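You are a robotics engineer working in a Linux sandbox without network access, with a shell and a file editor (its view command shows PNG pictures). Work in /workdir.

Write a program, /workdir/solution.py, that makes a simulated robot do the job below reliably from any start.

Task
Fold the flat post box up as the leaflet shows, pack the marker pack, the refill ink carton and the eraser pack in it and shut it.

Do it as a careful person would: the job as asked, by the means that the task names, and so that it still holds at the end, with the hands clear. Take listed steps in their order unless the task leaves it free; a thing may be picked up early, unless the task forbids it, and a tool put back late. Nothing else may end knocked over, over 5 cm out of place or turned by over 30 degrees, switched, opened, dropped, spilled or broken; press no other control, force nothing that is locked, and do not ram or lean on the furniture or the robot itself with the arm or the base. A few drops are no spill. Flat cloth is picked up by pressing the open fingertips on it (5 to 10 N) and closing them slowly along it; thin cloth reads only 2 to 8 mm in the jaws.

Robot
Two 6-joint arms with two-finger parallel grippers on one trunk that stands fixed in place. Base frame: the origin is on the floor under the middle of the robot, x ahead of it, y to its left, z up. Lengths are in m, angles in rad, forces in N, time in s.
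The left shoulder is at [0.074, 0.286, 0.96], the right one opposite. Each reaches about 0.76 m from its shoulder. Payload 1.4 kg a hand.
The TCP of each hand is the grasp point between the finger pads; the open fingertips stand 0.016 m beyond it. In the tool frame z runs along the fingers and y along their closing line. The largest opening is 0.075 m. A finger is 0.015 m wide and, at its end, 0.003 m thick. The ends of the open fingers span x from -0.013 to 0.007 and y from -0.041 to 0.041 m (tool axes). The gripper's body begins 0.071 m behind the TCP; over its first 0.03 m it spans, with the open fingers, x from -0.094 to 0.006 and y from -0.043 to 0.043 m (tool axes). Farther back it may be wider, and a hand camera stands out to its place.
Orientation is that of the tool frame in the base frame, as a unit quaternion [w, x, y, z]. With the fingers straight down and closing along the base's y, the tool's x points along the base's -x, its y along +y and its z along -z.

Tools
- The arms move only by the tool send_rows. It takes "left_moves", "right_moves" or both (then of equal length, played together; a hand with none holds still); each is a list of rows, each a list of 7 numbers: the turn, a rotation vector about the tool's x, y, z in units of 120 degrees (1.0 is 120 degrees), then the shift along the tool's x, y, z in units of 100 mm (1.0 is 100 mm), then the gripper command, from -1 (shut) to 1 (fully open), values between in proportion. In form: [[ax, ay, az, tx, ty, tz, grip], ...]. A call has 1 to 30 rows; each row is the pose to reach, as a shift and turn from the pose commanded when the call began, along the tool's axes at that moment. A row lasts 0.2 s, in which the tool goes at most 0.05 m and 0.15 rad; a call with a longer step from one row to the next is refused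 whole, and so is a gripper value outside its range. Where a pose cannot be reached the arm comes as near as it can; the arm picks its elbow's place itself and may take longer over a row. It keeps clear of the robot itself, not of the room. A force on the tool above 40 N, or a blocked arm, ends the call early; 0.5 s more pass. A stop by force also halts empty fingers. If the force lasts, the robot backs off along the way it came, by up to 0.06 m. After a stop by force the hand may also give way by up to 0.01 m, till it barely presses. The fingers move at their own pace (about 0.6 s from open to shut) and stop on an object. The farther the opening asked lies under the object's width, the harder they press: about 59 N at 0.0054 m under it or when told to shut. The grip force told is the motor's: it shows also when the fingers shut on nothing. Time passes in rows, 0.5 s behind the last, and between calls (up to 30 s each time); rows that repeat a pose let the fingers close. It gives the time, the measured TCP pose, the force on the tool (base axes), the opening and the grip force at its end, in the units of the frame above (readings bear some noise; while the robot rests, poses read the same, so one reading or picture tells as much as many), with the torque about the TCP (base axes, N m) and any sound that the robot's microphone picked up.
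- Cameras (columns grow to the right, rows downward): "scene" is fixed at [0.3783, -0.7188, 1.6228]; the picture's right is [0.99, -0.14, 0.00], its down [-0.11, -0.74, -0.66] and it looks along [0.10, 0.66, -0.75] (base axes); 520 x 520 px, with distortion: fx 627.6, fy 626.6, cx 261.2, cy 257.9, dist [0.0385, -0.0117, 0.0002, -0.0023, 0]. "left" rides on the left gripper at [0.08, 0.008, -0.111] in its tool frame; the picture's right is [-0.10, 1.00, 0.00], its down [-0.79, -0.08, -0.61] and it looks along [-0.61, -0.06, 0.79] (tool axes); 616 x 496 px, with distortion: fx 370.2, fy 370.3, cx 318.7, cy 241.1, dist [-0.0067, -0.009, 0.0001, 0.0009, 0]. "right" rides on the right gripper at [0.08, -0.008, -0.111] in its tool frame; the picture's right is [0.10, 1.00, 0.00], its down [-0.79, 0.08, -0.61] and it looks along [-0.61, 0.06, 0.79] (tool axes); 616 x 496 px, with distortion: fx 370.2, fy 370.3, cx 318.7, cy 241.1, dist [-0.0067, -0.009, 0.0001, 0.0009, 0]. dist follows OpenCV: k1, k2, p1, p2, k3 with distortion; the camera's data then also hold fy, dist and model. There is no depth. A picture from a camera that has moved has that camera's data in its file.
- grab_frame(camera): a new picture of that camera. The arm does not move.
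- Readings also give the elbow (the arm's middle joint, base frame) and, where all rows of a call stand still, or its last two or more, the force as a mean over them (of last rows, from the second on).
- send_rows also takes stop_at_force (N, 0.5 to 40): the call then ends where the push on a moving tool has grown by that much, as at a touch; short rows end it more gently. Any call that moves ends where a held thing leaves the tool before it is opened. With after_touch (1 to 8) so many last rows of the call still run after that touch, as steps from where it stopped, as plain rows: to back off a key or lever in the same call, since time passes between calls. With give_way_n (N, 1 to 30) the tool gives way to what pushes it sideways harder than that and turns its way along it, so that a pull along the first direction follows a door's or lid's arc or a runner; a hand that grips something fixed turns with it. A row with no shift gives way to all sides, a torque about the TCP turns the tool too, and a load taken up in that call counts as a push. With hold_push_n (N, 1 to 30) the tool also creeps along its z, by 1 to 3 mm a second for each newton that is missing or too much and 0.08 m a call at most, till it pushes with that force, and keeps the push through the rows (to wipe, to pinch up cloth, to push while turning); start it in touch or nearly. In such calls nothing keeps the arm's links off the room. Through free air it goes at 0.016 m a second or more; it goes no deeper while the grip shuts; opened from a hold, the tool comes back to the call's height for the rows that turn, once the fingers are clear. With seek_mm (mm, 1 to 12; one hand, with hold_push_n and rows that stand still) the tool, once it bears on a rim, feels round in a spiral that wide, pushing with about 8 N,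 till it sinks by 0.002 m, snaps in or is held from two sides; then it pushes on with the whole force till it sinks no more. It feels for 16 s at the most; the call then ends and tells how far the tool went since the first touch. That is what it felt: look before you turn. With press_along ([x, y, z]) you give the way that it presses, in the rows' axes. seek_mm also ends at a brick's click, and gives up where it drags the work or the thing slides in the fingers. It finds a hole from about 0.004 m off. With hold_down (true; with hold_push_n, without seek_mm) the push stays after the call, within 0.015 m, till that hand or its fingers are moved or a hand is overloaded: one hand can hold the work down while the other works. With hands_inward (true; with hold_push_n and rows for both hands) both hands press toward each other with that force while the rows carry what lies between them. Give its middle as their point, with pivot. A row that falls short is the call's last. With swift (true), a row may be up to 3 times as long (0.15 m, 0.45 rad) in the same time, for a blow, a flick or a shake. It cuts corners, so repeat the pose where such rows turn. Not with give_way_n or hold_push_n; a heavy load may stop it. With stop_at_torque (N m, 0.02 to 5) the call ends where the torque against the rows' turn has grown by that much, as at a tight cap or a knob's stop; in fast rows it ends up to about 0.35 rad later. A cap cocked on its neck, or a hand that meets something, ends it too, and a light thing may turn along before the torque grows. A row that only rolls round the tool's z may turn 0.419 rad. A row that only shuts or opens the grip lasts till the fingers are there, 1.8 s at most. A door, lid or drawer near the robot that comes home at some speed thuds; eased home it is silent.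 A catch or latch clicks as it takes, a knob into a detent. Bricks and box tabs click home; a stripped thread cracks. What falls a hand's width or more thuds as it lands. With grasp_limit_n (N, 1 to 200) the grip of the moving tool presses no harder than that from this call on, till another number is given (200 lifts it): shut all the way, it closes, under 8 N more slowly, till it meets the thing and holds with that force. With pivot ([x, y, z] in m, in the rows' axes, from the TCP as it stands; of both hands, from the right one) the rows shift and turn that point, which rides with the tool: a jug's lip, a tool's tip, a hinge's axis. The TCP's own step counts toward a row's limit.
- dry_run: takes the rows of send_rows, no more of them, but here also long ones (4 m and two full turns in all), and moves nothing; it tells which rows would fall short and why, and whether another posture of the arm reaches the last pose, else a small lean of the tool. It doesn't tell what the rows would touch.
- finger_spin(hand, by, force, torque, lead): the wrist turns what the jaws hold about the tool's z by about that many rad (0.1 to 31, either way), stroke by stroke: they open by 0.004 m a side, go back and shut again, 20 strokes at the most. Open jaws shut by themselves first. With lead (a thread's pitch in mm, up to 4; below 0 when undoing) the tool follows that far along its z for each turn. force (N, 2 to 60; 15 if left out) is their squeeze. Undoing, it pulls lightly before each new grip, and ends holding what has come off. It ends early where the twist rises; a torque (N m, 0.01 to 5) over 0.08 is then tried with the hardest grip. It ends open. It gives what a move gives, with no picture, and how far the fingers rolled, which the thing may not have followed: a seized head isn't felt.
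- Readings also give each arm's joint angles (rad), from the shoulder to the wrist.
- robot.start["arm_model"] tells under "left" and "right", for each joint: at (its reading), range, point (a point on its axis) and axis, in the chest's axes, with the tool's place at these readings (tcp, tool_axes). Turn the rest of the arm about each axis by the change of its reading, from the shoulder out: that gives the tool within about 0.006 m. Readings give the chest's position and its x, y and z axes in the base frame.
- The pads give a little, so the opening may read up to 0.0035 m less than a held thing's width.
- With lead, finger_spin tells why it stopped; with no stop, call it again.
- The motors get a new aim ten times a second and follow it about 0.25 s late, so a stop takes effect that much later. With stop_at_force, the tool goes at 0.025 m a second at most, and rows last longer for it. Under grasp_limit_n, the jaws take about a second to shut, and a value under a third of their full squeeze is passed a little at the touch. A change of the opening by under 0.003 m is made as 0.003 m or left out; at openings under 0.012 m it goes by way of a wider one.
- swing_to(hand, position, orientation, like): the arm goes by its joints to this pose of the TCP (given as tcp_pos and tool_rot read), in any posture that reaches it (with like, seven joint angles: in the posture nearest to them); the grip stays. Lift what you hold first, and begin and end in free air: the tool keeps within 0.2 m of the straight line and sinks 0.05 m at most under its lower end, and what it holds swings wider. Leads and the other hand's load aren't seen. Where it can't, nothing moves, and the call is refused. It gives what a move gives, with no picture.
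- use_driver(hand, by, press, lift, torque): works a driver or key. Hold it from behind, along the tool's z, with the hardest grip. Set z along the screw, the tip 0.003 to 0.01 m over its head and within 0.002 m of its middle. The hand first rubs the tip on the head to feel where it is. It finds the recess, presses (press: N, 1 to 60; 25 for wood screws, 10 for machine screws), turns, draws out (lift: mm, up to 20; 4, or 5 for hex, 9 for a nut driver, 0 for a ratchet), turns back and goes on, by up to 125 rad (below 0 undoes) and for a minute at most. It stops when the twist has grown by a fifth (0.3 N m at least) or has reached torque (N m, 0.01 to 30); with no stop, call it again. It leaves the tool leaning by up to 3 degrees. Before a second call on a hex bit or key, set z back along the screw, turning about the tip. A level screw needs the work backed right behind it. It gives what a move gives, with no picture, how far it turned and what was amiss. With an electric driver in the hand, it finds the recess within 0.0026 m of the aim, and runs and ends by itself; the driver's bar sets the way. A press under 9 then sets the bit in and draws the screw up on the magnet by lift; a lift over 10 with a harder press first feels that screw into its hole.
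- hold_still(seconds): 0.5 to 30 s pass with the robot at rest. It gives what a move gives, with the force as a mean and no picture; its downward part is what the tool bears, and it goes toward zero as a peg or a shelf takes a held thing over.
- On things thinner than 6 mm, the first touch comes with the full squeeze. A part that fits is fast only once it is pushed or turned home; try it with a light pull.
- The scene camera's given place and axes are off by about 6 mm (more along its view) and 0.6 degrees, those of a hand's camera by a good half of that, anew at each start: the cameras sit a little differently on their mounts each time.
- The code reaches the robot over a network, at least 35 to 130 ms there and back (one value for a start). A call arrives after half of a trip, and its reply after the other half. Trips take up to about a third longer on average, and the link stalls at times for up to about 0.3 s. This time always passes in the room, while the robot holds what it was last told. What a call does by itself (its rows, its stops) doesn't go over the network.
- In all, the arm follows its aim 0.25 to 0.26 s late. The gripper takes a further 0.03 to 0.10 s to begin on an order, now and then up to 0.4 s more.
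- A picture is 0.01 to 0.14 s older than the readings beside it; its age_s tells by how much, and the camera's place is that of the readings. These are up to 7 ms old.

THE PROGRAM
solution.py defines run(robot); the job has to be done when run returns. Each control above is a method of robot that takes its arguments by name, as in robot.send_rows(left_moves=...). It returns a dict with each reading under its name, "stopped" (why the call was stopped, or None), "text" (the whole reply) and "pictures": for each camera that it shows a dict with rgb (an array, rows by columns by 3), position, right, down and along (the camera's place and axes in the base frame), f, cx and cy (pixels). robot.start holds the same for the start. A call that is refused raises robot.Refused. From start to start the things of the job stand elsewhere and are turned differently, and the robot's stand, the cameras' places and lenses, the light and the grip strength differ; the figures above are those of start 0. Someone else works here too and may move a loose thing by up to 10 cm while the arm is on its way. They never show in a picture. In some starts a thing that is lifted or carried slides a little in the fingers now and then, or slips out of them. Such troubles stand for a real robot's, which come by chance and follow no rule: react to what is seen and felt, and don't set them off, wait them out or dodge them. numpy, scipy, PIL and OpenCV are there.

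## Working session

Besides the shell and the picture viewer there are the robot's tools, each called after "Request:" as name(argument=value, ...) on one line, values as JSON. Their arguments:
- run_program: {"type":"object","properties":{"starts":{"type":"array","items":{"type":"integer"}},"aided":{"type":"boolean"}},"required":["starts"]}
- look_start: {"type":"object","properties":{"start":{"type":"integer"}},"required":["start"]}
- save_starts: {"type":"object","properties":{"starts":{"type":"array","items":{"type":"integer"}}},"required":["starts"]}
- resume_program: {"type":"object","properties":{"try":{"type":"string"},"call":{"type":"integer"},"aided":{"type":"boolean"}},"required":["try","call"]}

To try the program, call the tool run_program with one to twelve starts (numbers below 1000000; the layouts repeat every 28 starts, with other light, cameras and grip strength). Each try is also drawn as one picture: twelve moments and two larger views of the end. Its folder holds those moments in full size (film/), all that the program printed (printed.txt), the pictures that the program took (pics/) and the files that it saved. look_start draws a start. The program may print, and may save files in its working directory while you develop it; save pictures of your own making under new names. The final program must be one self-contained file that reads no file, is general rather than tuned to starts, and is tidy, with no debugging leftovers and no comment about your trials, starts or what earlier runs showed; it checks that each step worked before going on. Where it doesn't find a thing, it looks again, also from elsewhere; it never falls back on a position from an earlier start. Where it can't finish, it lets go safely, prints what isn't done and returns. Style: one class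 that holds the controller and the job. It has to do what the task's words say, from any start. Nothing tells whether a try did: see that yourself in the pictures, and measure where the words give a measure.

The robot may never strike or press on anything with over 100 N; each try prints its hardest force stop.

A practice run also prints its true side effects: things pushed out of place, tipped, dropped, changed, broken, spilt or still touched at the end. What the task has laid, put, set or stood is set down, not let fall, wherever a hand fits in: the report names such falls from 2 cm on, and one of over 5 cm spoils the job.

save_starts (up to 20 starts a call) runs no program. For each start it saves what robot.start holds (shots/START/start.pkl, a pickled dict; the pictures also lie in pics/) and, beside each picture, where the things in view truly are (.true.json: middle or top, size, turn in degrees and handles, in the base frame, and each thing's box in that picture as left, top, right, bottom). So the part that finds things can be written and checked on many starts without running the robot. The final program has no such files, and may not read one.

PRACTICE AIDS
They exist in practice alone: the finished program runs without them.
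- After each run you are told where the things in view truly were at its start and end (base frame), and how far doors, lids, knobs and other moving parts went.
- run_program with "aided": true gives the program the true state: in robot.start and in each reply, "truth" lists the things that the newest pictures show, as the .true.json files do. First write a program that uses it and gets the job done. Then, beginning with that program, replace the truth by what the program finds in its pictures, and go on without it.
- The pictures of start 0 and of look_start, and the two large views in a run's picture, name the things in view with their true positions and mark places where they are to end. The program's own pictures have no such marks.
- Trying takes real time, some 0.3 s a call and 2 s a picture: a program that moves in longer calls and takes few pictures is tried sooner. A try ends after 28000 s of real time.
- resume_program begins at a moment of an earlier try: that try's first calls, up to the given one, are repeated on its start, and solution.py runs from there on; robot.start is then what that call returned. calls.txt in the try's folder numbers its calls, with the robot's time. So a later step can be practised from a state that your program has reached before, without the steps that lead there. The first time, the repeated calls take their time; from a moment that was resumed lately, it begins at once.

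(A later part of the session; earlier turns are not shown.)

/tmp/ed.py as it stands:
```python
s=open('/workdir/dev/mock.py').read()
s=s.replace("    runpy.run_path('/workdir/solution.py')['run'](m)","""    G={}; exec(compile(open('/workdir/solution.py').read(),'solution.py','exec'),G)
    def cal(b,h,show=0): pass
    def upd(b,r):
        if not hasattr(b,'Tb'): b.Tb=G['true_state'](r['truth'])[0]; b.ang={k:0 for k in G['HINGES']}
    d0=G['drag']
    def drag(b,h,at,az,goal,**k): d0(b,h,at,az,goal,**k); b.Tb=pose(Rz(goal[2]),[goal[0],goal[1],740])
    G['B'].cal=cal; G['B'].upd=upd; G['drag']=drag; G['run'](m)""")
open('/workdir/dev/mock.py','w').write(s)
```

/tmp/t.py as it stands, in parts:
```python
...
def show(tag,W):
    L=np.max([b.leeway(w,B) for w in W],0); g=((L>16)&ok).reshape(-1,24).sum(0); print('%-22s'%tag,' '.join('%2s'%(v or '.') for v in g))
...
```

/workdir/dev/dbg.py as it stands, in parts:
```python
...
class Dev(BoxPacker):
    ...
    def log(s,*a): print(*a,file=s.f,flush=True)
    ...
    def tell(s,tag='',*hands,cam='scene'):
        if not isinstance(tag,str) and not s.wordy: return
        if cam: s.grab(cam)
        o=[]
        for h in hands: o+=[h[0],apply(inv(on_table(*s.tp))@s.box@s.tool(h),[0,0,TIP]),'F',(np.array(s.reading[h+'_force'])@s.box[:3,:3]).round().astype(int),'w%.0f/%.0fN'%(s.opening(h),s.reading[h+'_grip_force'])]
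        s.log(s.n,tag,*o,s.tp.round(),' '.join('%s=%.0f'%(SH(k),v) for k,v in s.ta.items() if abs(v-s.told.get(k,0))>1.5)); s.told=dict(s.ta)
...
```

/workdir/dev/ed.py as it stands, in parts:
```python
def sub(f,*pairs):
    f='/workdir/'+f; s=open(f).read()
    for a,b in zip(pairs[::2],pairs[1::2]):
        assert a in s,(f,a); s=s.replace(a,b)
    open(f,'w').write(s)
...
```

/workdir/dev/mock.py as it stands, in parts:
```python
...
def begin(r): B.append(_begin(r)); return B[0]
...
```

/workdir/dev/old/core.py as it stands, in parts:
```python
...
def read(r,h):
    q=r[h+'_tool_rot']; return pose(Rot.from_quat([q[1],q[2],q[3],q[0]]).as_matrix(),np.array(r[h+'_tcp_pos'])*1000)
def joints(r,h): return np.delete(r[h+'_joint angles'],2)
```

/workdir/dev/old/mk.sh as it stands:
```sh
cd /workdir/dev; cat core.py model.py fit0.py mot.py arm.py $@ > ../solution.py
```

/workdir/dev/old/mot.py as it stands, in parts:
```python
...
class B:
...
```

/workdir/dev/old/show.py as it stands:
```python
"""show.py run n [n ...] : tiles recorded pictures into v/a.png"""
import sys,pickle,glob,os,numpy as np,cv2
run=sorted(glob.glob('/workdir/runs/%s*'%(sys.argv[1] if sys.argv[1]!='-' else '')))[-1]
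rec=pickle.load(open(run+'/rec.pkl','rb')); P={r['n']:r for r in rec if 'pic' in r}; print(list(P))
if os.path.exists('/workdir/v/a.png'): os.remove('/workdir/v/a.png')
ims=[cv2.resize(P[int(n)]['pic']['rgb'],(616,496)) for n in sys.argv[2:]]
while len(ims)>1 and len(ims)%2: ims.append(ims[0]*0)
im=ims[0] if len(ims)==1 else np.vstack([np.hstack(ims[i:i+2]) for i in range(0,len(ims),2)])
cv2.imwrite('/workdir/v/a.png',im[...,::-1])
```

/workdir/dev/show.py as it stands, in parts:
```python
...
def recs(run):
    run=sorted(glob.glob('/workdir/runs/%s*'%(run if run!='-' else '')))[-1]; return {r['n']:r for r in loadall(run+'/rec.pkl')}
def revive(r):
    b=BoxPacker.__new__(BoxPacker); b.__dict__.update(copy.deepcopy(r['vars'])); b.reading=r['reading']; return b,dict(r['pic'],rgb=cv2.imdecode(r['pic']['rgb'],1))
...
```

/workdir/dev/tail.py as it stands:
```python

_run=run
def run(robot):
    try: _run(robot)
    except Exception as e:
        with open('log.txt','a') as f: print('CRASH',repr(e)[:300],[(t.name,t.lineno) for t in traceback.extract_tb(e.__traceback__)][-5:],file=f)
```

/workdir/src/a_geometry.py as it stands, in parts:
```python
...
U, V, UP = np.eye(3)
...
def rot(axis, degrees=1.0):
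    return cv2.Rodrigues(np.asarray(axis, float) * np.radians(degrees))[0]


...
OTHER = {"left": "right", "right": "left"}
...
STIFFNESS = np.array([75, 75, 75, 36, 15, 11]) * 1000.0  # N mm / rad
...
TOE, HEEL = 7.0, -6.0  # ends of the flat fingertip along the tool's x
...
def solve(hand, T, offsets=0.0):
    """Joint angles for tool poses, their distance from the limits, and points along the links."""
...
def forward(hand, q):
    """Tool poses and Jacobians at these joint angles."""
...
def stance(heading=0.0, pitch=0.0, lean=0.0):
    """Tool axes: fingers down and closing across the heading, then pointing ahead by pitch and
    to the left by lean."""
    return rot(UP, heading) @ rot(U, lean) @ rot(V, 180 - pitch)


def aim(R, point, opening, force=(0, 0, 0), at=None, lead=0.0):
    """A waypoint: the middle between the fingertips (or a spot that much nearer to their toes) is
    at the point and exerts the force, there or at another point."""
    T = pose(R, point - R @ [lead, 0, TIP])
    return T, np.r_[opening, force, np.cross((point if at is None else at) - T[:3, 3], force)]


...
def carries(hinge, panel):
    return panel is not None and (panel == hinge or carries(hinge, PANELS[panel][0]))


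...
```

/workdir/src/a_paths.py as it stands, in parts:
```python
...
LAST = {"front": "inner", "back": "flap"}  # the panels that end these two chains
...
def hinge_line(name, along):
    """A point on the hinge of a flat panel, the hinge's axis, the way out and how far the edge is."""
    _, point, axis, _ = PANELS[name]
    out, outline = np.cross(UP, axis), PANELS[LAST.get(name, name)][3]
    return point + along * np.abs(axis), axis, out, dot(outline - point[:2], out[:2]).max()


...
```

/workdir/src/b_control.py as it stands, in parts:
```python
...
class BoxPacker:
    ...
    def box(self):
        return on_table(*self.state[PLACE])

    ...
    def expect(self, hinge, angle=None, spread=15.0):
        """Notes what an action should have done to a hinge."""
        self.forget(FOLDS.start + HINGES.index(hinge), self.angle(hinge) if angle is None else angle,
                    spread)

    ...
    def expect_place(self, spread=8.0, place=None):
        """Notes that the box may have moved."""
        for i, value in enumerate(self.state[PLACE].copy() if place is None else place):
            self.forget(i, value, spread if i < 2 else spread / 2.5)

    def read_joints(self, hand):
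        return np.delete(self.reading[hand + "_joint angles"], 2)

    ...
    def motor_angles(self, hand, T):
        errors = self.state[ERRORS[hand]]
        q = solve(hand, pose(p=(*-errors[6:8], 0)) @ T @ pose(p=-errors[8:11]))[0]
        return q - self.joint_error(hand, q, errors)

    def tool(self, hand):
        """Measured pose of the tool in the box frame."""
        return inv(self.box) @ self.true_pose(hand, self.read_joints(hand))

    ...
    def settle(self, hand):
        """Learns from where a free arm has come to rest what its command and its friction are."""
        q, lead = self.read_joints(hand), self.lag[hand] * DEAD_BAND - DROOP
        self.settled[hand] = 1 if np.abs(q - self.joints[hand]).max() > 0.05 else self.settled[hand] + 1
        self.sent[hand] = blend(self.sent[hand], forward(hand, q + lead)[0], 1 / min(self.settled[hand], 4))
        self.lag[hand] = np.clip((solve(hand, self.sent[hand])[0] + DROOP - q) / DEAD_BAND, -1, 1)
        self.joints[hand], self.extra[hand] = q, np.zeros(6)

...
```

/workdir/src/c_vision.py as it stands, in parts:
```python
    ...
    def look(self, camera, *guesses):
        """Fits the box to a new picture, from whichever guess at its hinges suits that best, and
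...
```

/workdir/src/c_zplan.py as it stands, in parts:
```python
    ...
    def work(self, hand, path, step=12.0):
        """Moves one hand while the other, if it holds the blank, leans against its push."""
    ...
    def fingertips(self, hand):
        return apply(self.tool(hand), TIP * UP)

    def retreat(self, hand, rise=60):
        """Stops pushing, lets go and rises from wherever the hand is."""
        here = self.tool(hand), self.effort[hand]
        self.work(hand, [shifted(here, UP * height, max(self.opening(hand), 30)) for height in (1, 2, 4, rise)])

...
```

```bash
cd /workdir && cat dev/mk.sh dev/x.py dev/dbg.py dev/y.py dev/lg.py dev/ed.py; ls runs | tail -20
```

```text
cd /workdir; cat src/*.py dev/dbg.py dev/$1 dev/tail.py > solution.py
def run(robot):
    b=begin(robot)
    if b.n: Dev.survey=lambda s:0
    b.run()

import pickle, copy, glob, time
np.set_printoptions(precision=1, suppress=True, linewidth=200)
TN={'inner wall':'inner','wall top':'top','front wall':'front','back wall':'back','left lid wing':'left wing','right lid wing':'right wing','lid flap':'flap'}
SH=lambda n:''.join(w[0] for w in n.split()) if ' ' in n else n
def true_state(truth):
    T={TN.get(t['name'][14:],t['name'][14:]):t for t in truth if t['name'].startswith('flat post box')}; ang={k:t['now'] for k,t in T.items() if k in HINGES}
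    if '' not in T: return None,ang
    b=T['']; PP=panel_poses([ang.get(h,0) for h in HINGES]); A=[[0,0,1.4]]; Q=[np.array(b['centre'])*1000]
    for k in ang:
        if 'ear' not in k and 'wing' not in k and all(h in ang for h in HINGES if carries(h,k)): A.append(apply(PP[NAMES.index(k)],PANELS[k][1])); Q.append(np.array(T[k]['pivot'])*1000)
    A,Q=np.array(A),np.array(Q); a,q=A-A.mean(0),Q-Q.mean(0); y=np.radians(b['yaw']+90)
    yaw=np.degrees(np.arctan2((a[:,0]*q[:,1]-a[:,1]*q[:,0]).sum()+3000*np.sin(y),(a[:,:2]*q[:,:2]).sum()+3000*np.cos(y))); p=Q.mean(0)-rot(UP,yaw)@A.mean(0); ang['tilt']=b['tilt']
    return np.array([p[0],p[1],yaw]),ang
class Tap:
    """counts calls, keeps the truth"""
    def __init__(s,robot,b): s.r=robot; s.b=b; s.start=robot.start; s.Refused=getattr(robot,'Refused',KeyError)
    def __getattr__(s,k):
        def f(**a):
            r=getattr(s.r,k)(**a); s.b.n+=1; s.b.took(r)
            ex=[l[:110] for l in r.get('text','').split('\n') if l and (not l.startswith(('left','right','chest','time:')) or 'reach' in l) and 'stops so far' not in l]
            if r.get('stopped') and not ex: ex=[str(r['stopped'])[:100]]
            if k_ok(k) and ex: s.b.log('  ##',s.b.n,ex)
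            return r
        k_ok=lambda k:k!='grab_frame'
        return f
class Dev(BoxPacker):
    wordy=False; picture=None; load=(); guesses=(); clicks=0; told={}; cheat=False; quiet=False
    def __init__(s,robot):
        s.n=0; s.tp=None; s.ta={}; s.truth=None; s.f=open('log.txt','w'); s.rec=open('rec.pkl','wb'); s.sf=open('state.pkl','wb'); st=robot.start
        if st['time']>0.5:
            s.robot=Tap(robot,s); s.reading=st
            for f in sorted(glob.glob('/workdir/runs/*/state.pkl'))[::-1]:
                S=[x for x in loadall(f) if 'q' in x and abs(x['time']-st['time'])<8 and max(np.abs(s.read_joints(h)-x['q'][h]).max() for h in SIDE)<.006]
                if S: x=min(S[::-1],key=lambda x:round(abs(x['time']-st['time']),1)); s.__dict__.update(x['vars']); s.n=len([l for l in open(f[:-9]+'calls.txt') if float(l.split()[1])<=st['time']+.01]) if 'pictures' in st else s.n; s.log('resumed',f[14:-10],s.n); s.upgrade(); break
            else: raise Exception('NO STATE')
        else: BoxPacker.__init__(s,Tap(robot,s))
        s.took(st)
    def upgrade(s):
        if 'extra' not in s.__dict__: s.extra={h:np.zeros(6) for h in SIDE}
        if s.hold is None: s.helper=None
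        elif isinstance(s.hold[0],str): s.helper,s.hold=s.hold[0],Hold((*s.hold[1],CARD),s.hold[2],20,0)
    def vars(s): return {k:v for k,v in s.__dict__.items() if k not in('robot','reading','f','rec','sf','truth','picture')}
    def mark(s): pickle.dump(dict(time=s.reading['time'],q={h:s.read_joints(h) for h in SIDE},vars=s.vars()),s.sf); s.sf.flush()
    def log(s,*a): print(*a,file=s.f,flush=True)
    def took(s,r):
        if r.get('truth'):
            s.truth=r['truth']; p,a=true_state(r['truth']); s.ta.update(a); s.fresh=a
            if p is not None: s.tp=p
    def play(s,tracks):
        r=BoxPacker.play(s,tracks); s.mark(); return r
    def grab(s,camera):
        p=BoxPacker.grab(s,camera); q=dict(p); q['rgb']=cv2.imencode('.png',p['rgb'])[1]
        pickle.dump(dict(n=s.n,pic=q,truth=s.truth,vars=s.vars(),reading={k:v for k,v in s.reading.items() if k not in('pictures','arm_model','truth')}),s.rec); s.rec.flush(); return p
    def spot(s,k,p):
        ok=BoxPacker.spot(s,k,p); t=[t for t in s.truth or [] if t['name']==k]; o=[]
        if t:
            P=np.r_[np.array(t[0]['centre'][:2])*1000,t[0]['yaw']]; q=apply(inv(on_table(*s.tp)),np.array(t[0]['centre'])*1000)
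            if ok: e=s.goods[k]-P; e[2]=wrap(2*e[2])/2; o=[e.round()]
            if np.abs(q).max()<120: o+=['in',q.round(),round(wrap(2*(P[2]-s.tp[2]-90))/2),t[0].get('tilt')]
        s.log(s.n,'spot',k[:6],p['camera'][0],*([] if ok else ['FAILED']),*o); return ok
    def refind(s,*g): s.log(s.n,'REFIND'); BoxPacker.refind(s,*g)
    def look(s,camera,*g):
        sd0=np.sqrt(np.diag(s.doubt))[FOLDS]+[9*bool(g and h in g[0]) for h in HINGES]; s.match=0; ok=BoxPacker.look(s,camera,*g); p=s.picture; sd=np.sqrt(np.diag(s.doubt))[FOLDS]; fr=getattr(s,'fresh',{})
        e=s.state[PLACE]-s.tp if s.tp is not None else s.state[PLACE].copy(); e[2]=wrap(e[2])
        txt=' '.join('%s=%.0f%s%s'%(SH(h),s.angle(h),'?' if d>4 else '','(%.0f)'%fr[h] if h in fr else '') for h,d0,d in zip(HINGES,sd0,sd) if d0>4 or abs(s.angle(h)-fr.get(h,s.angle(h)))>5)
        if not s.quiet or not ok or txt or np.abs(e).max()>5 or s.match<.6: s.log(s.n,'look',p['camera'][0],'%.2f'%s.match,'' if ok else 'FAILED',e.round(),txt)
        if s.cheat:
            for h in HINGES:
                if h in fr and abs(s.angle(h)-fr[h])>4: s.expect(h,fr[h],1)
            if np.abs(e).max()>4: s.expect_place(1,s.tp)
        s.mark(); return ok
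    def tell(s,tag='',*hands,cam='scene'):
        if not isinstance(tag,str) and not s.wordy: return
        if cam: s.grab(cam)
        o=[]
        for h in hands: o+=[h[0],apply(inv(on_table(*s.tp))@s.box@s.tool(h),[0,0,TIP]),'F',(np.array(s.reading[h+'_force'])@s.box[:3,:3]).round().astype(int),'w%.0f/%.0fN'%(s.opening(h),s.reading[h+'_grip_force'])]
        s.log(s.n,tag,*o,s.tp.round(),' '.join('%s=%.0f'%(SH(k),v) for k,v in s.ta.items() if abs(v-s.told.get(k,0))>1.5)); s.told=dict(s.ta)
def loadall(f):
    out=[]; f=open(f,'rb')
    while 1:
        try: out.append(pickle.load(f))
        except Exception: return out
def begin(robot):
    b=Dev(robot); b.quiet=True
    global print
    print=lambda *a,**k: builtins.print(*a,**k) if k else b.log(*a)
    return b
def stage(b,names,ways,do):
    names=list(names)
    while names:
        W=[ways(n) for n in names]; name,hand,st=b.prepare(sum(W,[]),W); b.log(b.n,'==',name); do(name,hand,st); names.remove(name)
def steps(b,h,tag,path,cam='scene',each=False):
    for p in ([[w] for w in path] if each else [path]): b.move({h:p}); b.tell(tag,h,cam=cam)
import builtins, traceback
Hold.__module__='builtins'; builtins.Hold=Hold
def rocked(name,along,R,pitch,swivel,lean,push,inside=0.0,height=0.0,down=4):
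    hinge,axis,out,length=hinge_line(name,along)
    Q=rot(UP,swivel*np.sign(np.cross(R[:,0],out)[2]))@rot(axis,-lean)@R@rot(V,-pitch)
    heel=hinge*[1,1,0]+out*(length-inside)+UP*(height+max(0,(HEEL-TOE)*Q[2,0]))
    return aim(Q,heel-22*Q[:,1]*np.sign(Q[:,1]@out),44,-push*out-down*UP*(height==0),heel,HEEL)
def run(robot):
    b=begin(robot); h='left'; name='left side'; R=stance(0 if b.tool(h)[0,0]<0 else 180); at=partial(rocked,name,0,R)
    def go(tag,path,step=4): b.work(h,path,step); b.told={k:v for k,v in b.ta.items() if k!=name}; b.tell(tag,h,cam=h)
    for P,sw,pi,le,dn in((12,12,28,11,8),(12,12,28,11,12),(16,12,28,11,12),(14,20,28,6,10),(14,5,28,11,10),(14,12,20,11,10)):
        at=partial(rocked,name,0,R,down=dn)
        b.log('TRY',P,sw,pi,le,dn)
        b.work(h,[at(0,sw,le,0,-8,30),at(0,sw,le,0,-8,5)]); b.settle(h)
        go('push',[at(0,sw,le,0,-8),at(0,sw,le,P)])
        go('rock',[at(pi,sw,le,P)],6)
        go('under',[at(pi,-10,24,P,3)],6)
        go('rest',[at(pi,0,24,2,3,down=6)],6)
        b.work(h,[at(pi,0,20,0,-12),at(pi,0,11,0,-12,50)],8); b.settle(h); b.expect_place(5); b.expect(name,spread=8); b.look(h)
"""lg.py RUN [from [to]] : condensed log"""
import sys,glob,re
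for f in sorted(glob.glob('/workdir/runs/%s/log.txt'%sys.argv[1].replace(':','_start'))):
    a,z=[*map(int,sys.argv[2:]),9999][:2] if sys.argv[2:] else (0,9999); n=0; out='\n### '+f.split('/')[-2]; said=set()
    for l in open(f):
        l=re.sub(r'\[ ','[',re.sub(r' +',' ',l.strip())); l=re.sub(r'\. ?\]',']',l); l=l.replace('. ',' ').replace('-0 ','0 ')
        m=re.match(r'(?:## )?(\d+) ',l); n=int(m[1]) if m else n
        if not a<=n<=z: continue
        if ' look ' in l:
            head,_,rest=l.partition(']'); bad=[]
            for x in rest.split():
                k=re.match(r'(\w+)=(-?\d+)\??(?:\((-?\d+)\))?',x)
                if k[3] and abs(int(k[2])-int(k[3]))>5 and (k[1],int(k[3])//4) not in said: bad.append(x); said.add((k[1],int(k[3])//4))
            e=max(abs(float(v)) for v in head.split('[')[1].split())
            if bad or 'FAIL' in l or e>14: out+=' <'+head.replace(' look','')+'] '+' '.join(bad)+'>'
        elif l.startswith('way'): out+='\n'+re.sub(r' (l|r)(eft|ight) \[',r' \1[',l[4:]).replace('0.','.')
        elif '==' in l: out+=' @%d'%n
        elif l.startswith('##'): out+=' #'+re.sub(r'hand out of reach, approached as far as the arm can: row \d+ \(row \d+: the |stopped in row \d+ |; the comm.*|; sh.*|\[\'|\'\]','',l[2:])
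        elif ' F [' in l:
            l=re.sub(r' F \[[^\]]*\]','',l); l=re.sub(r'(\d)\.\d',r'\1',l); l=re.sub(r' \[\d{3} [^\]]*\]','',l)
            if re.match(r'\d+ (grip|enter|swing|release|pull|stand|raise|turn) ',l): l=re.sub(r' [lr] \[.*?\]','',l) if 'grip' in l else re.sub(r' [lr] \[.*N','',l)
            out+=' |'+l.split(' ',1)[1]
        else: out+=('\n' if l[0] in 'cSCT' else ' ')+l
    print(out)
def sub(f,*pairs):
    f='/workdir/'+f; s=open(f).read()
    for a,b in zip(pairs[::2],pairs[1::2]):
        assert a in s,(f,a); s=s.replace(a,b)
    open(f,'w').write(s)
def put(f,text):
    """replaces (or appends) the functions/methods defined in text"""
    import re
    f='/workdir/'+f; s=open(f).read(); text=text.strip('\n')+'\n'; ind=re.match(' *',text).group()
    for part in re.split(r'(?m)^(?=%sdef )'%ind,text)[1:]:
        name=re.match(r' *def (\w+)',part).group(1); part=part.rstrip('\n')+'\n'; gap='\n' if ind else '\n\n'
        m=re.search(r'(?m)^%sdef %s\(.*\n(?:\n*%s .*\n)*'%(ind,name,ind),s)
        s=s[:m.start()]+part+s[m.end():] if m else s.rstrip('\n')+'\n'+gap+part+gap
    open(f,'w').write(s)
def drop(f,*names):
    import re
    f='/workdir/'+f; s=open(f).read()
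    for name in names:
        m=re.search(r'(?m)^( *)def %s\(.*\n(?:\n*\1 .*\n)*\n*'%name,s); s=s[:m.start()]+s[m.end():]
    open(f,'w').write(s)
067_start0
068_start0
069_start0
070_start0
071_start0
071_start1
071_start3
071_start5
072_start1
073_start1
074_start5
075_start5
076_start1
076_start2
076_start4
076_start6
077_start1
077_start2
077_start4
077_start7
```

```bash
cd /workdir && cp -r src bak/src8 && python3 dev/lg.py '077:4' 0 120 && python3 dev/lg.py '077:1' 0 130 && grep -h -E "^[0-9]+ (push|prise) " runs/077_start{2,7}/log.txt | cut -c1-170
```

```text
### 077_start4
carry to [440 87 95] left 16 3
left side l[0 -.2 -1] [10 -33.5] [.7 0 -.7] @28 |push l [27 63 26] w44/0N # 32 the left forearm leant on something, up to 4 N |prise l [21 16 116] w44/0N # 35 (right hand): the arm was blocked (hand on the other arm) |bend l [-8 -12 117] w38/0N
left side l[0 -.2 -1] [10 -33.5] [.7 0 -.7] @48 |push l [28 63 24] w44/0N |prise l [19 16 115] w44/0N |bend l [15 40 19] w35/0N |release
left side l[0 -.2 -1] @75 |push l [30 60 25] w44/0N |prise l [20 15 116] w44/0N |bend l [15 40 21] w33/0N |release
left side l[0 -.2 -1] @102 |push l [28 61 24] w44/0N |prise l [19 14 117] w44/0N

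### 077_start1
left side l[0 -.2 -1] [-20 -33.5] [.6 .4 -.7] @19 |push l [5 55 31] w44/0N |prise l [-8 34 96] w44/0N |bend l [7 40 17] w35/0N |release
left side l[0 -.2 -1] @45 |push l [6 59 29] w44/0N |prise l [-6 35 94] w44/0N |bend l [10 41 16] w35/0N |release
left side l[0 -.2 -1] @72 |push l [3 57 29] w44/0N |prise l [-7 35 93] w43/0N # 92 the left forearm leant on something, up to 4 N |bend l [8 43 22] w34/0N |release
left side l[0 -.2 -1] @99 |push l [-8 116 10] w44/4N ls=2 |prise l [-4 42 93] w43/0N |bend l [8 47 18] w34/0N |release
left side l[0 -.2 -1] @126 |push l [-5 116 6] w44/4N
22 push r [  23.9 -112.8    4.6] F [  7 -12  10] w45/5N [295. 134.  20.] 
25 prise r [ 34.6 -76.7  54.2] F [-1 -3 -4] w44/1N [284. 138.  15.] rs=84
95 push l [  4.1 118.7   6. ] F [ 1 15 13] w45/4N [333. 220. -34.] 
98 prise l [28.2 74.  46.4] F [ 5  9 -4] w44/1N [333. 221. -34.] ls=98
217 push l [-148.1  -17.4    5.8] F [-15   0  12] w44/3N [ 335.  125. -152.] 
220 prise l [-90.4  -0.5  77.1] F [-7  2 -3] w44/1N [ 332.  120. -150.] front=55 top=11 inner=5 lfe=88
298 push r [233.7  25.    6.8] F [11  0  3] w44/3N [ 496.  257. -135.] top=91
301 prise r [152.3  18.1 166.4] F [ 9 -1 -2] w44/0N [ 499.  259. -133.] back=39 rbe=86 lid=19 flap=4
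22 push l [  0.1 119.7   6.4] F [ 2 12  9] w45/4N [392. 281.  33.] 
24 prise l [ -4.5 121.9  11. ] F [0 9 9] w45/4N [400. 273.  30.] 
38 push l [ -1.3 121.4   5.8] F [-1 15 11] w45/5N [403. 278.  30.] 
41 prise l [ 5.  81.5 55. ] F [-1  4 -6] w44/1N [405. 278.  29.] ls=91
86 push l [  44.2 -122.4    0.2] F [  0 -12  14] w44/3N [387. 265. 114.] 
89 prise l [  37.5 -123.9   29.8] F [  2 -17  -4] w45/4N [387. 266. 114.] rs=24
119 push l [  44.  -125.     0.8] F [ 3 -3 14] w45/2N [393. 271. 113.] 
122 prise l [  36.3 -113.3   39. ] F [  1 -16   0] w45/3N [393. 272. 114.] rs=46
258 push l [-148.4  -33.4    0.6] F [-14  -1  13] w45/3N [ 367.  259. -150.] ls=90
261 prise l [-100.8  -18.6   77.8] F [-8  1 -1] w44/1N [ 368.  258. -148.] front=42 top=22 inner=9 lfe=87
```

```bash
cd /workdir && cat > dev/y.py <<'E'
def run(robot):
    b=begin(robot); h=OTHER[b.helper]; tips=b.fingertips(h)
    name='back' if tips[0]>150 else 'front' if tips[0]<-100 else 'left side' if tips[1]>0 else 'right side'
    along=round(tips[1] if name in LAST else tips[0],-1); hinge,axis,out,length=hinge_line(name,along)
    R=max([stance(np.degrees(np.arctan2(axis[1],axis[0]))+f) for f in(0,180)],key=lambda R:R[:,0]@b.tool(h)[:3,0])
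    def at(inside, height, push, down, pitch=0, swivel=8, lean=11):
        Q = rot(UP, swivel * np.sign(np.cross(R[:, 0], out)[2])) @ rot(axis, -lean) @ R @ rot(V, -pitch)
        heel = hinge * [1, 1, 0] + out * (length - inside) + UP * (height + max(0, (HEEL - TOE) * Q[2, 0]))
        return aim(Q, heel - 22 * Q[:, 1] * np.sign(Q[:, 1] @ out), 44, -push * out - down * UP, heel, HEEL)
    J=forward(h,b.motor_angles(h,b.box@at(0,0,0,0)[0]))[1][:3]; B=b.box[:3,:3]@np.array([-out,axis,UP]).T; b.log(name,along,'C',(B.T@J/STIFFNESS@J.T@B).ravel())
    def go(tag,path,step=12): b.work(h,path,step); b.told={k:v for k,v in b.ta.items() if not carries(k,LAST.get(name,name))}; b.tell(tag,h,cam=h)
    for seq in ([(-7,0,0,3),(0,0,5,4),(0,0,11,4)],[(-7,0,0,9),(0,0,6,9),(0,0,12,9),(0,0,18,9)],[(-7,0,0,12),(0,0,12,12),(0,0,22,12)]):
        b.log('TRY')
        b.work(h,[at(-7,30,0,0),at(-7,5,0,0)]); b.settle(h)
        for p in seq: go(str(p[2:]),[at(*p)])
        if b.reading[h+'_grip_force']>1.5: go('rock',[at(*p,26)],5); b.work(h,[at(0,0,0,6,26),at(-12,0,0,2,26)],8)
        b.retreat(h,40); b.work(h,[at(-12,55,0,0)],8); b.settle(h); b.expect_place(5); b.expect(name,spread=8); b.look(h)
E
sh dev/mk.sh y.py
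```

```text
(no output)
```

Request:
resume_program(try="077_start4", call=28, aided=true)

```text
start 4: the program ran to its end; ended at 114 s after 41 calls; force stops 0; side effects: post box is still touched; picture: runs/078_start4/film.png
truly, at the start (base frame, m): flat post box middle [0.514, 0.118, 0.741], turned 5.0 degrees; marker pack middle [0.581, -0.189, 0.758], turned -55.0 degrees; flat post box inside top [0.514, 0.12, 0.743], turned 5.0 degrees; refill ink carton middle [0.499, -0.219, 0.76], turned -62.0 degrees; eraser pack middle [0.448, -0.288, 0.757], turned -50.0 degrees; flat post box left side middle [0.398, 0.108, 0.741], turned to 0.0 degrees (shut 90.0, open 0.0); goods work board middle [0.51, -0.236, 0.744], turned -57.0 degrees; flat post box left back ear middle [0.391, 0.193, 0.741], turned to 0.0 degrees (shut 90.0, open 0.0); flat post box left front ear middle [0.406, 0.021, 0.741], turned to -0.0 degrees (shut 90.0, open 0.0); flat post box left lid wing middle [0.395, 0.278, 0.741], turned to 0.0 degrees (shut 90.0, open 0.0); flat post box back wall middle [0.506, 0.204, 0.741], turned to -0.0 degrees (shut 90.0, open 0.0); flat post box inner wall middle [0.526, -0.021, 0.741], turned to -0.0 degrees (shut 90.0, open 0.0); flat post box front wall middle [0.521, 0.033, 0.741], turned to -0.0 degrees (shut 90.0, open 0.0); flat post box wall top middle [0.524, 0.006, 0.741], turned to -0.0 degrees (shut 90.0, open 0.0); flat post box lid middle [0.499, 0.284, 0.741], turned to -0.0 degrees (shut 90.0, open 0.0); flat post box lid flap middle [0.493, 0.36, 0.741], turned to 0.0 degrees (shut 90.0, open 0.0)
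truly, at the end (base frame, m): flat post box middle [0.474, 0.102, 0.741], turned 2.0 degrees; marker pack middle [0.581, -0.189, 0.758], turned -55.0 degrees; flat post box inside top [0.474, 0.104, 0.743], turned 2.0 degrees; eraser pack middle [0.448, -0.288, 0.757], turned -50.0 degrees; flat post box back wall middle [0.47, 0.188, 0.742], turned to 0.0 degrees (shut 90.0, open 0.0); flat post box right side middle [0.589, 0.107, 0.742], turned to 0.0 degrees (shut 90.0, open 0.0); flat post box left back ear middle [0.355, 0.182, 0.742], turned to 0.0 degrees (shut 90.0, open 0.0); flat post box left side middle [0.358, 0.097, 0.742], turned to 0.3 degrees (shut 90.0, open 0.0); flat post box right back ear middle [0.586, 0.192, 0.742], turned to 0.0 degrees (shut 90.0, open 0.0); flat post box front wall middle [0.477, 0.016, 0.742], turned to 0.0 degrees (shut 90.0, open 0.0); flat post box right front ear middle [0.593, 0.019, 0.742], turned to 0.0 degrees (shut 90.0, open 0.0); flat post box wall top middle [0.479, -0.011, 0.742], turned to 0.0 degrees (shut 90.0, open 0.0); flat post box lid middle [0.467, 0.268, 0.742], turned to -0.0 degrees (shut 90.0, open 0.0); flat post box left lid wing middle [0.362, 0.266, 0.742], turned to 0.0 degrees (shut 90.0, open 0.0); flat post box left front ear middle [0.362, 0.01, 0.742], turned to 0.0 degrees (shut 90.0, open 0.0); flat post box right lid wing middle [0.571, 0.275, 0.742], turned to 0.0 degrees (shut 90.0, open 0.0)
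truly, parts that move: flat post box left side turns from 90 (shut) to 0 (open) degrees: 0 at the start, 0 to 1.7 on the way, 0.3 at the end; flat post box left back ear turns from 90 (shut) to 0 (open) degrees: 0 at the start, 0 to 0 on the way, 0 at the end; flat post box left front ear turns from 90 (shut) to 0 (open) degrees: -0 at the start, -0 to -0 on the way, 0 at the end; flat post box left lid wing turns from 90 (shut) to 0 (open) degrees: 0 at the start, 0 to 0 on the way, 0 at the end; flat post box back wall turns from 90 (shut) to 0 (open) degrees: -0 at the start, -0 to -0 on the way, 0 at the end; flat post box inner wall turns from 90 (shut) to 0 (open) degrees: -0 at the start, -0 to -0 on the way, -0 at the end; flat post box front wall turns from 90 (shut) to 0 (open) degrees: -0 at the start, -0 to 0.1 on the way, 0 at the end; flat post box wall top turns from 90 (shut) to 0 (open) degrees: -0 at the start, -0 to -0 on the way, 0 at the end
```

```bash
cd /workdir && cat dev/lg.sh; cat runs/078*/log.txt | sed 's/  */ /g'
```

```text
# lg.sh RUN : log of a run
cd /workdir; cat $(ls -d runs/$1* | tail -1)/log.txt | sed -E 's/np.float64//g; s/ +/ /g; s/\[ /[/g; s/\. / /g; s/\.\]/]/g'
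resumed 077_start4 28
left side 40.0 C [ 3.7 -0.7 1.5 -0.7 3.9 -0.5 1.5 -0.5 1.7]
TRY
31 (0, 3) l [ 40.3 128.7 3.8] F [0 3 8] w44/0N [462. 100. 94.] 
33 (5, 4) l [ 40.2 113.5 5.9] F [2 6 2] w44/1N [462. 100. 94.] 
35 (11, 4) l [ 39.8 112. 7.2] F [ 1 9 -1] w44/3N [462. 100. 94.] ls=2
37 rock l [37.4 70.4 33.1] F [-3 -4 -2] w44/0N [462. 100. 94.] 
41 look l 0.53 [ 0. -15. 1.] ls=1(0)
TRY
44 (0, 9) l [ 34.7 130.9 4. ] F [ 1 2 13] w44/0N [462. 100. 94.] 
46 (6, 9) l [ 36. 127.9 3.4] F [2 9 7] w44/2N [462. 100. 94.] 
48 (12, 9) l [ 36.5 112.7 5.8] F [3 9 1] w44/2N [463. 100. 93.] 
50 (18, 9) l [ 36.3 111.3 6.2] F [0 8 0] w45/4N [463. 100. 93.] 
52 rock l [37.8 50.8 40.3] F [-3 -4 -2] w44/0N [463. 101. 93.] 
56 look l 0.74 [ 1. -11. -0.] ls=-1(0)
TRY
59 (0, 12) l [ 40.8 130.2 2.7] F [ 2 2 15] w44/0N [463. 101. 93.] 
61 (12, 12) l [ 42.9 113.4 4.3] F [4 8 4] w44/1N [465. 101. 93.] 
63 (22, 12) l [ 42.7 111.1 5.1] F [ 1 12 0] w45/4N [468. 101. 93.] 
65 rock l [45.7 42.4 48.3] F [-6 -6 -4] w44/0N [474. 102. 92.] 
69 look l 0.85 [ 1. -10. -0.] ls=-0(0)
```

```bash
cd /workdir && cat dev/show.py | head -40; cat dev/lib.py | head -30
```

```text
"""show.py run n [n ...] : tiles recorded pictures (n+ : with overlay before the fit) into v/a.png"""
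exec(open('/workdir/dev/lib.py').read())
def recs(run):
    run=sorted(glob.glob('/workdir/runs/%s*'%(run if run!='-' else '')))[-1]; return {r['n']:r for r in loadall(run+'/rec.pkl')}
def revive(r):
    b=BoxPacker.__new__(BoxPacker); b.__dict__.update(copy.deepcopy(r['vars'])); b.reading=r['reading']; return b,dict(r['pic'],rgb=cv2.imdecode(r['pic']['rgb'],1))
if __name__=='__main__' and sys.argv[0].endswith('show.py'):
    P=recs(sys.argv[1]); ims=[]
    if len(sys.argv)<3: print(*['%d%s'%(n,r['pic']['camera'][0]) for n,r in P.items()])
    for a in sys.argv[2:]:
        b,p=revive(P[int(a.rstrip('+f'))])
        if a[-1]=='f': b.fit(p)
        ims.append(overlay(b,p) if a[-1] in '+f' else p['rgb'])
    if ims: tile(ims,2 if len(ims)<5 else 3,(616,496) if len(ims)<3 else (462,372))
"""offline helpers: loads src/*.py and dbg.py"""
import glob,pickle,sys,os,json,time
for _f in sorted(glob.glob('/workdir/src/*.py')): pass
exec(''.join(open(f).read() for f in sorted(glob.glob('/workdir/src/*.py'))))
exec(open('/workdir/dev/dbg.py').read())
class Still:
    def __init__(s,n): s.start=pickle.load(open(f'/workdir/shots/{n%28}/start.pkl','rb'))
def overlay(b,p,scale=1):
    im=p['rgb'].copy(); C=b.camera_pose(p); m=b.unhidden(p,C); im[m==0]//=2; im=cv2.resize(im,None,fx=scale,fy=scale,interpolation=cv2.INTER_CUBIC)
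    for x in project(p,C,visible_cuts(b.box@panel_poses(b.state[FOLDS]),C[:3,3])[0]):
        x=((x+.5)*scale-1).round().astype(int)
        if 0<=x[0]<im.shape[1]-1 and 0<=x[1]<im.shape[0]-1: im[x[1]:x[1]+2,x[0]:x[0]+2]=(255,0,255)
    return im
def tile(ims,n=2,size=(616,496)):
    ims=[cv2.resize(i,size,interpolation=cv2.INTER_AREA) for i in ims]; n=min(n,len(ims))
    while len(ims)%n: ims.append(ims[0]*0)
    cv2.imwrite('/workdir/v/a.png',np.vstack([np.hstack(ims[i:i+n]) for i in range(0,len(ims),n)])[...,::-1])
if os.path.exists('/workdir/v/a.png'): os.remove('/workdir/v/a.png')
def state(run,n=9999):
    x=[x for x in loadall(sorted(glob.glob('/workdir/runs/%s*/state.pkl'%run))[-1]) if x['vars']['n']<=n][-1]
    b=BoxPacker.__new__(BoxPacker); b.__dict__.update(x['vars']); b.log=print; return b
```

```bash
cd /workdir && cat > dev/tq.py <<'E'
exec(open('/workdir/dev/show.py').read())
P=recs(sys.argv[1]); h={'l':'left','r':'right'}[sys.argv[2]]
for n in map(int,sys.argv[3:]):
    b,p=revive(P[n]); q=b.read_joints(h); J=forward(h,q)[1]; qc=solve(h,b.sent[h])[0]
    W=np.r_[b.reading[h+'_force'],np.array(b.reading[h+'_ft_torque'])*1000]
    print(n,'want',b.effort[h][1:]@J/1000,'Kdq',STIFFNESS*(qc-q)/1000,'read',-W@J/1000,'lack',(1000*(b.joints[h]-q)).round().astype(int),'lag',b.lag[h].round().astype(int))
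E
python3 dev/tq.py 078 l 44 46 48 50 59 61 63 | sed 's/  */ /g'; python3 dev/tq.py 077_start2 l 95 217| sed 's/  */ /g'; python3 dev/tq.py 077_start2 r 22 298| sed 's/  */ /g'
```

```text
44 want [ 0. 2.5 1.2 -0.3 -0.3 0.1] Kdq [ 0.2 3.5 1.8 -1.1 -0.3 -0. ] read [-0. 3.3 1. -0.8 -0.3 -0.1] lack [ -1 0 0 -15 3 -2] lag [ 1 1 1 -1 0 -1]
46 want [-1.1 1.6 -0.6 -1.4 0.4 -0.1] Kdq [-1.5 2.3 -0.7 -2.4 0.6 -0.2] read [-1. 0.7 -2.1 -1.9 0.5 -0.4] lack [ -1 -5 7 -39 12 -2] lag [-1 1 -1 1 0 -1]
48 want [-2.2 0.8 -2.5 -2.4 1.1 -0.3] Kdq [-1.1 1.3 -2.1 -2.2 0.9 -0.2] read [-0.6 -1.2 -3.3 -2. 0.5 -0.4] lack [ 20 -5 14 -4 -14 16] lag [-1 1 -1 1 0 -1]
50 want [-3.3 -0.2 -4.3 -3.5 1.8 -0.5] Kdq [-2.1 -0.1 -2.9 -3.7 1.6 -0.3] read [-1.3 -1.3 -2.5 -1.4 1. -0.3] lack [ 22 -12 28 -16 -16 23] lag [-1 1 -1 1 0 -1]
59 want [ 0. 3.3 1.6 -0.4 -0.5 0.1] Kdq [-0.3 4.3 2. -1.2 -0.5 0.1] read [ 0.2 3.7 1.1 -0.9 -0.4 0. ] lack [ 0 -1 -4 -13 12 2] lag [-1 1 1 -1 -1 0]
61 want [-2. 1.5 -2.2 -2.6 0.9 -0.3] Kdq [-1.1 1.7 -1.5 -2.6 0.6 -0.2] read [-0.2 -0.4 -2.9 -2.1 0.2 -0.3] lack [ 18 -11 19 -12 -7 15] lag [-1 1 -1 1 -1 -1]
63 want [-3.7 -0.1 -5.6 -4.6 1.9 -0.6] Kdq [-2.3 -0.8 -3.2 -5. 1.6 -0.4] read [-1.5 -2.1 -4.3 -2.4 1.2 -0.5] lack [ 25 -22 40 -24 -18 25] lag [-1 1 -1 1 -1 -1]
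95 want [ 4.8 5.2 5.4 2. -2.9 0.5] Kdq [ 4.1 5.2 4.1 2. -3.1 0.3] read [ 3.8 6.3 5.6 1.5 -2.3 0.5] lack [-14 17 -26 8 -17 -25] lag [ 1 -1 1 -1 0 1]
217 want [ 4.6 6.4 6.2 2.8 -2.5 0.5] Kdq [ 4.1 6.4 4.6 3. -2.7 0.2] read [ 3.9 7.3 6. 2. -2.1 0.4] lack [-11 17 -29 14 -20 -29] lag [ 1 -1 1 -1 1 1]
22 want [ 7. 2.1 -1. -2.3 -2.7 0.5] Kdq [ 5.5 2.8 -0.5 -2.6 -2.7 0.5] read [ 6.1 4.6 2.5 -0.1 -2.2 0.5] lack [-27 -7 13 -23 -5 -13] lag [ 1 1 -1 1 1 1]
298 want [-1.6 0.2 -4.6 -4.3 0.5 -0.6] Kdq [-1.3 0.3 -2.8 -5.3 0.5 -0.3] read [-1. -0.7 -3.1 -2.5 0.3 -0.4] lack [ 10 -11 34 -37 -5 26] lag [-1 1 -1 1 0 -1]
```

```bash
cd /workdir && python3 - <<'E'
exec(open('dev/ed.py').read())
sub('dev/y.py',"([(-7,0,0,3),(0,0,5,4),(0,0,11,4)],[(-7,0,0,9),(0,0,6,9),(0,0,12,9),(0,0,18,9)],[(-7,0,0,12),(0,0,12,12),(0,0,22,12)])","([(-7,0,0,4),(12,0,7,5),(20,0,11,9)],[(-7,0,0,4),(12,0,7,5),(26,0,9,12)],[(-7,0,0,4),(12,0,7,5),(15,0,9,9)])",
"b.work(h,[at(0,0,0,6,26)","go('under',[at(p[0]+3,*p[1:],26,-10,24)],5); b.work(h,[at(0,0,0,6,26)")
E
sh dev/mk.sh y.py
```

```text
(no output)
```

Request:
resume_program(try="077_start4", call=28, aided=true)

```text
start 4: the program ran to its end; ended at 119 s after 45 calls; force stops 0; side effects: post box is still touched; picture: runs/079_start4/film.png
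truly, at the start (base frame, m): flat post box middle [0.514, 0.118, 0.741], turned 5.0 degrees; marker pack middle [0.581, -0.189, 0.758], turned -55.0 degrees; flat post box inside top [0.514, 0.12, 0.743], turned 5.0 degrees; refill ink carton middle [0.499, -0.219, 0.76], turned -62.0 degrees; eraser pack middle [0.448, -0.288, 0.757], turned -50.0 degrees; flat post box left side middle [0.398, 0.108, 0.741], turned to 0.0 degrees (shut 90.0, open 0.0); goods work board middle [0.51, -0.236, 0.744], turned -57.0 degrees; flat post box left back ear middle [0.391, 0.193, 0.741], turned to 0.0 degrees (shut 90.0, open 0.0); flat post box left front ear middle [0.406, 0.021, 0.741], turned to -0.0 degrees (shut 90.0, open 0.0); flat post box left lid wing middle [0.395, 0.278, 0.741], turned to 0.0 degrees (shut 90.0, open 0.0); flat post box back wall middle [0.506, 0.204, 0.741], turned to -0.0 degrees (shut 90.0, open 0.0); flat post box inner wall middle [0.526, -0.021, 0.741], turned to -0.0 degrees (shut 90.0, open 0.0); flat post box front wall middle [0.521, 0.033, 0.741], turned to -0.0 degrees (shut 90.0, open 0.0); flat post box wall top middle [0.524, 0.006, 0.741], turned to -0.0 degrees (shut 90.0, open 0.0); flat post box lid middle [0.499, 0.284, 0.741], turned to -0.0 degrees (shut 90.0, open 0.0); flat post box lid flap middle [0.493, 0.36, 0.741], turned to 0.0 degrees (shut 90.0, open 0.0)
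truly, at the end (base frame, m): flat post box middle [0.465, 0.101, 0.741], turned 3.0 degrees; marker pack middle [0.581, -0.189, 0.758], turned -55.0 degrees; flat post box inside top [0.465, 0.103, 0.743], turned 3.0 degrees; eraser pack middle [0.448, -0.288, 0.757], turned -50.0 degrees; flat post box right side middle [0.58, 0.107, 0.742], turned to 0.0 degrees (shut 90.0, open 0.0); flat post box back wall middle [0.46, 0.186, 0.742], turned to 0.0 degrees (shut 90.0, open 0.0); flat post box left back ear middle [0.345, 0.18, 0.742], turned to 0.0 degrees (shut 90.0, open 0.0); flat post box right back ear middle [0.576, 0.192, 0.742], turned to 0.0 degrees (shut 90.0, open 0.0); flat post box left side middle [0.349, 0.095, 0.742], turned to 1.3 degrees (shut 90.0, open 0.0); flat post box front wall middle [0.469, 0.015, 0.742], turned to 0.0 degrees (shut 90.0, open 0.0); flat post box right front ear middle [0.585, 0.019, 0.742], turned to 0.0 degrees (shut 90.0, open 0.0); flat post box left lid wing middle [0.352, 0.264, 0.742], turned to 0.0 degrees (shut 90.0, open 0.0); flat post box wall top middle [0.47, -0.012, 0.742], turned to -0.0 degrees (shut 90.0, open 0.0); flat post box lid middle [0.456, 0.267, 0.742], turned to -0.0 degrees (shut 90.0, open 0.0); flat post box right lid wing middle [0.561, 0.275, 0.742], turned to 0.0 degrees (shut 90.0, open 0.0); flat post box left front ear middle [0.354, 0.008, 0.742], turned to 0.0 degrees (shut 90.0, open 0.0)
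truly, parts that move: flat post box left side turns from 90 (shut) to 0 (open) degrees: 0 at the start, 0 to 5.9 on the way, 1.3 at the end; flat post box left back ear turns from 90 (shut) to 0 (open) degrees: 0 at the start, 0 to 0 on the way, 0 at the end; flat post box left front ear turns from 90 (shut) to 0 (open) degrees: -0 at the start, -0 to -0 on the way, 0 at the end; flat post box left lid wing turns from 90 (shut) to 0 (open) degrees: 0 at the start, 0 to 0 on the way, 0 at the end; flat post box back wall turns from 90 (shut) to 0 (open) degrees: -0 at the start, -0 to -0 on the way, 0 at the end; flat post box inner wall turns from 90 (shut) to 0 (open) degrees: -0 at the start, -0 to -0 on the way, -0 at the end; flat post box front wall turns from 90 (shut) to 0 (open) degrees: -0 at the start, -0 to -0 on the way, 0 at the end; flat post box wall top turns from 90 (shut) to 0 (open) degrees: -0 at the start, -0 to -0 on the way, -0 at the end
```

```bash
cd /workdir && sh dev/lg.sh 079
```

```text
resumed 077_start4 28
left side 40.0 C [3.7 -0.7 1.5 -0.7 3.9 -0.5 1.5 -0.5 1.7]
TRY
31 (0, 4) l [40.6 129 4 ] F [0 1 8] w44/0N [462 100 94] 
33 (7, 5) l [41.1 112.6 4 ] F [2 10 3] w44/2N [462 100 94] 
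35 (11, 9) l [41.3 111.5 2.5] F [2 13 4] w45/4N [462 100 94] 
37 rock l [42.7 110.5 4.9] F [-4 3 1] w44/2N [462 100 93] ls=6
39 under l [37 112.6 8.9] F [-2 8 10] w44/3N [463 100 93] ls=6
43 look l 0.53 [-1 -15 1] ls=1(1)
TRY
46 (0, 4) l [33.6 130.9 3.9] F [-1 1 8] w44/0N [463 101 93] 
48 (7, 5) l [35 112.4 3.9] F [4 10 4] w44/2N [463 101 93] 
50 (9, 12) l [35 111.4 2.4] F [2 12 10] w44/4N [463 101 93] 
52 rock l [37.7 110.3 4.3] F [-5 2 8] w44/3N [464 101 93] 
54 under l [31.7 112.6 8.7] F [1 9 17] w44/3N [464 100 93] 
58 look l 0.74 [1 -11 -0] ls=-0(1)
TRY
61 (0, 4) l [39.5 129.1 3.1] F [0 1 9] w44/0N [464 101 93] 
63 (7, 5) l [41 112.7 3.3] F [3 9 3] w44/2N [464 101 93] 
65 (9, 9) l [40.9 113 2.4] F [2 11 6] w44/2N [465 101 93] 
67 rock l [46.2 111.1 4.4] F [-2 1 2] w44/2N [465 101 93] ls=2
69 under l [38.7 113.8 8.8] F [1 6 14] w44/2N [465 101 93] ls=3
73 look l 0.55 [-1 -14 1] ls=1(1)
```

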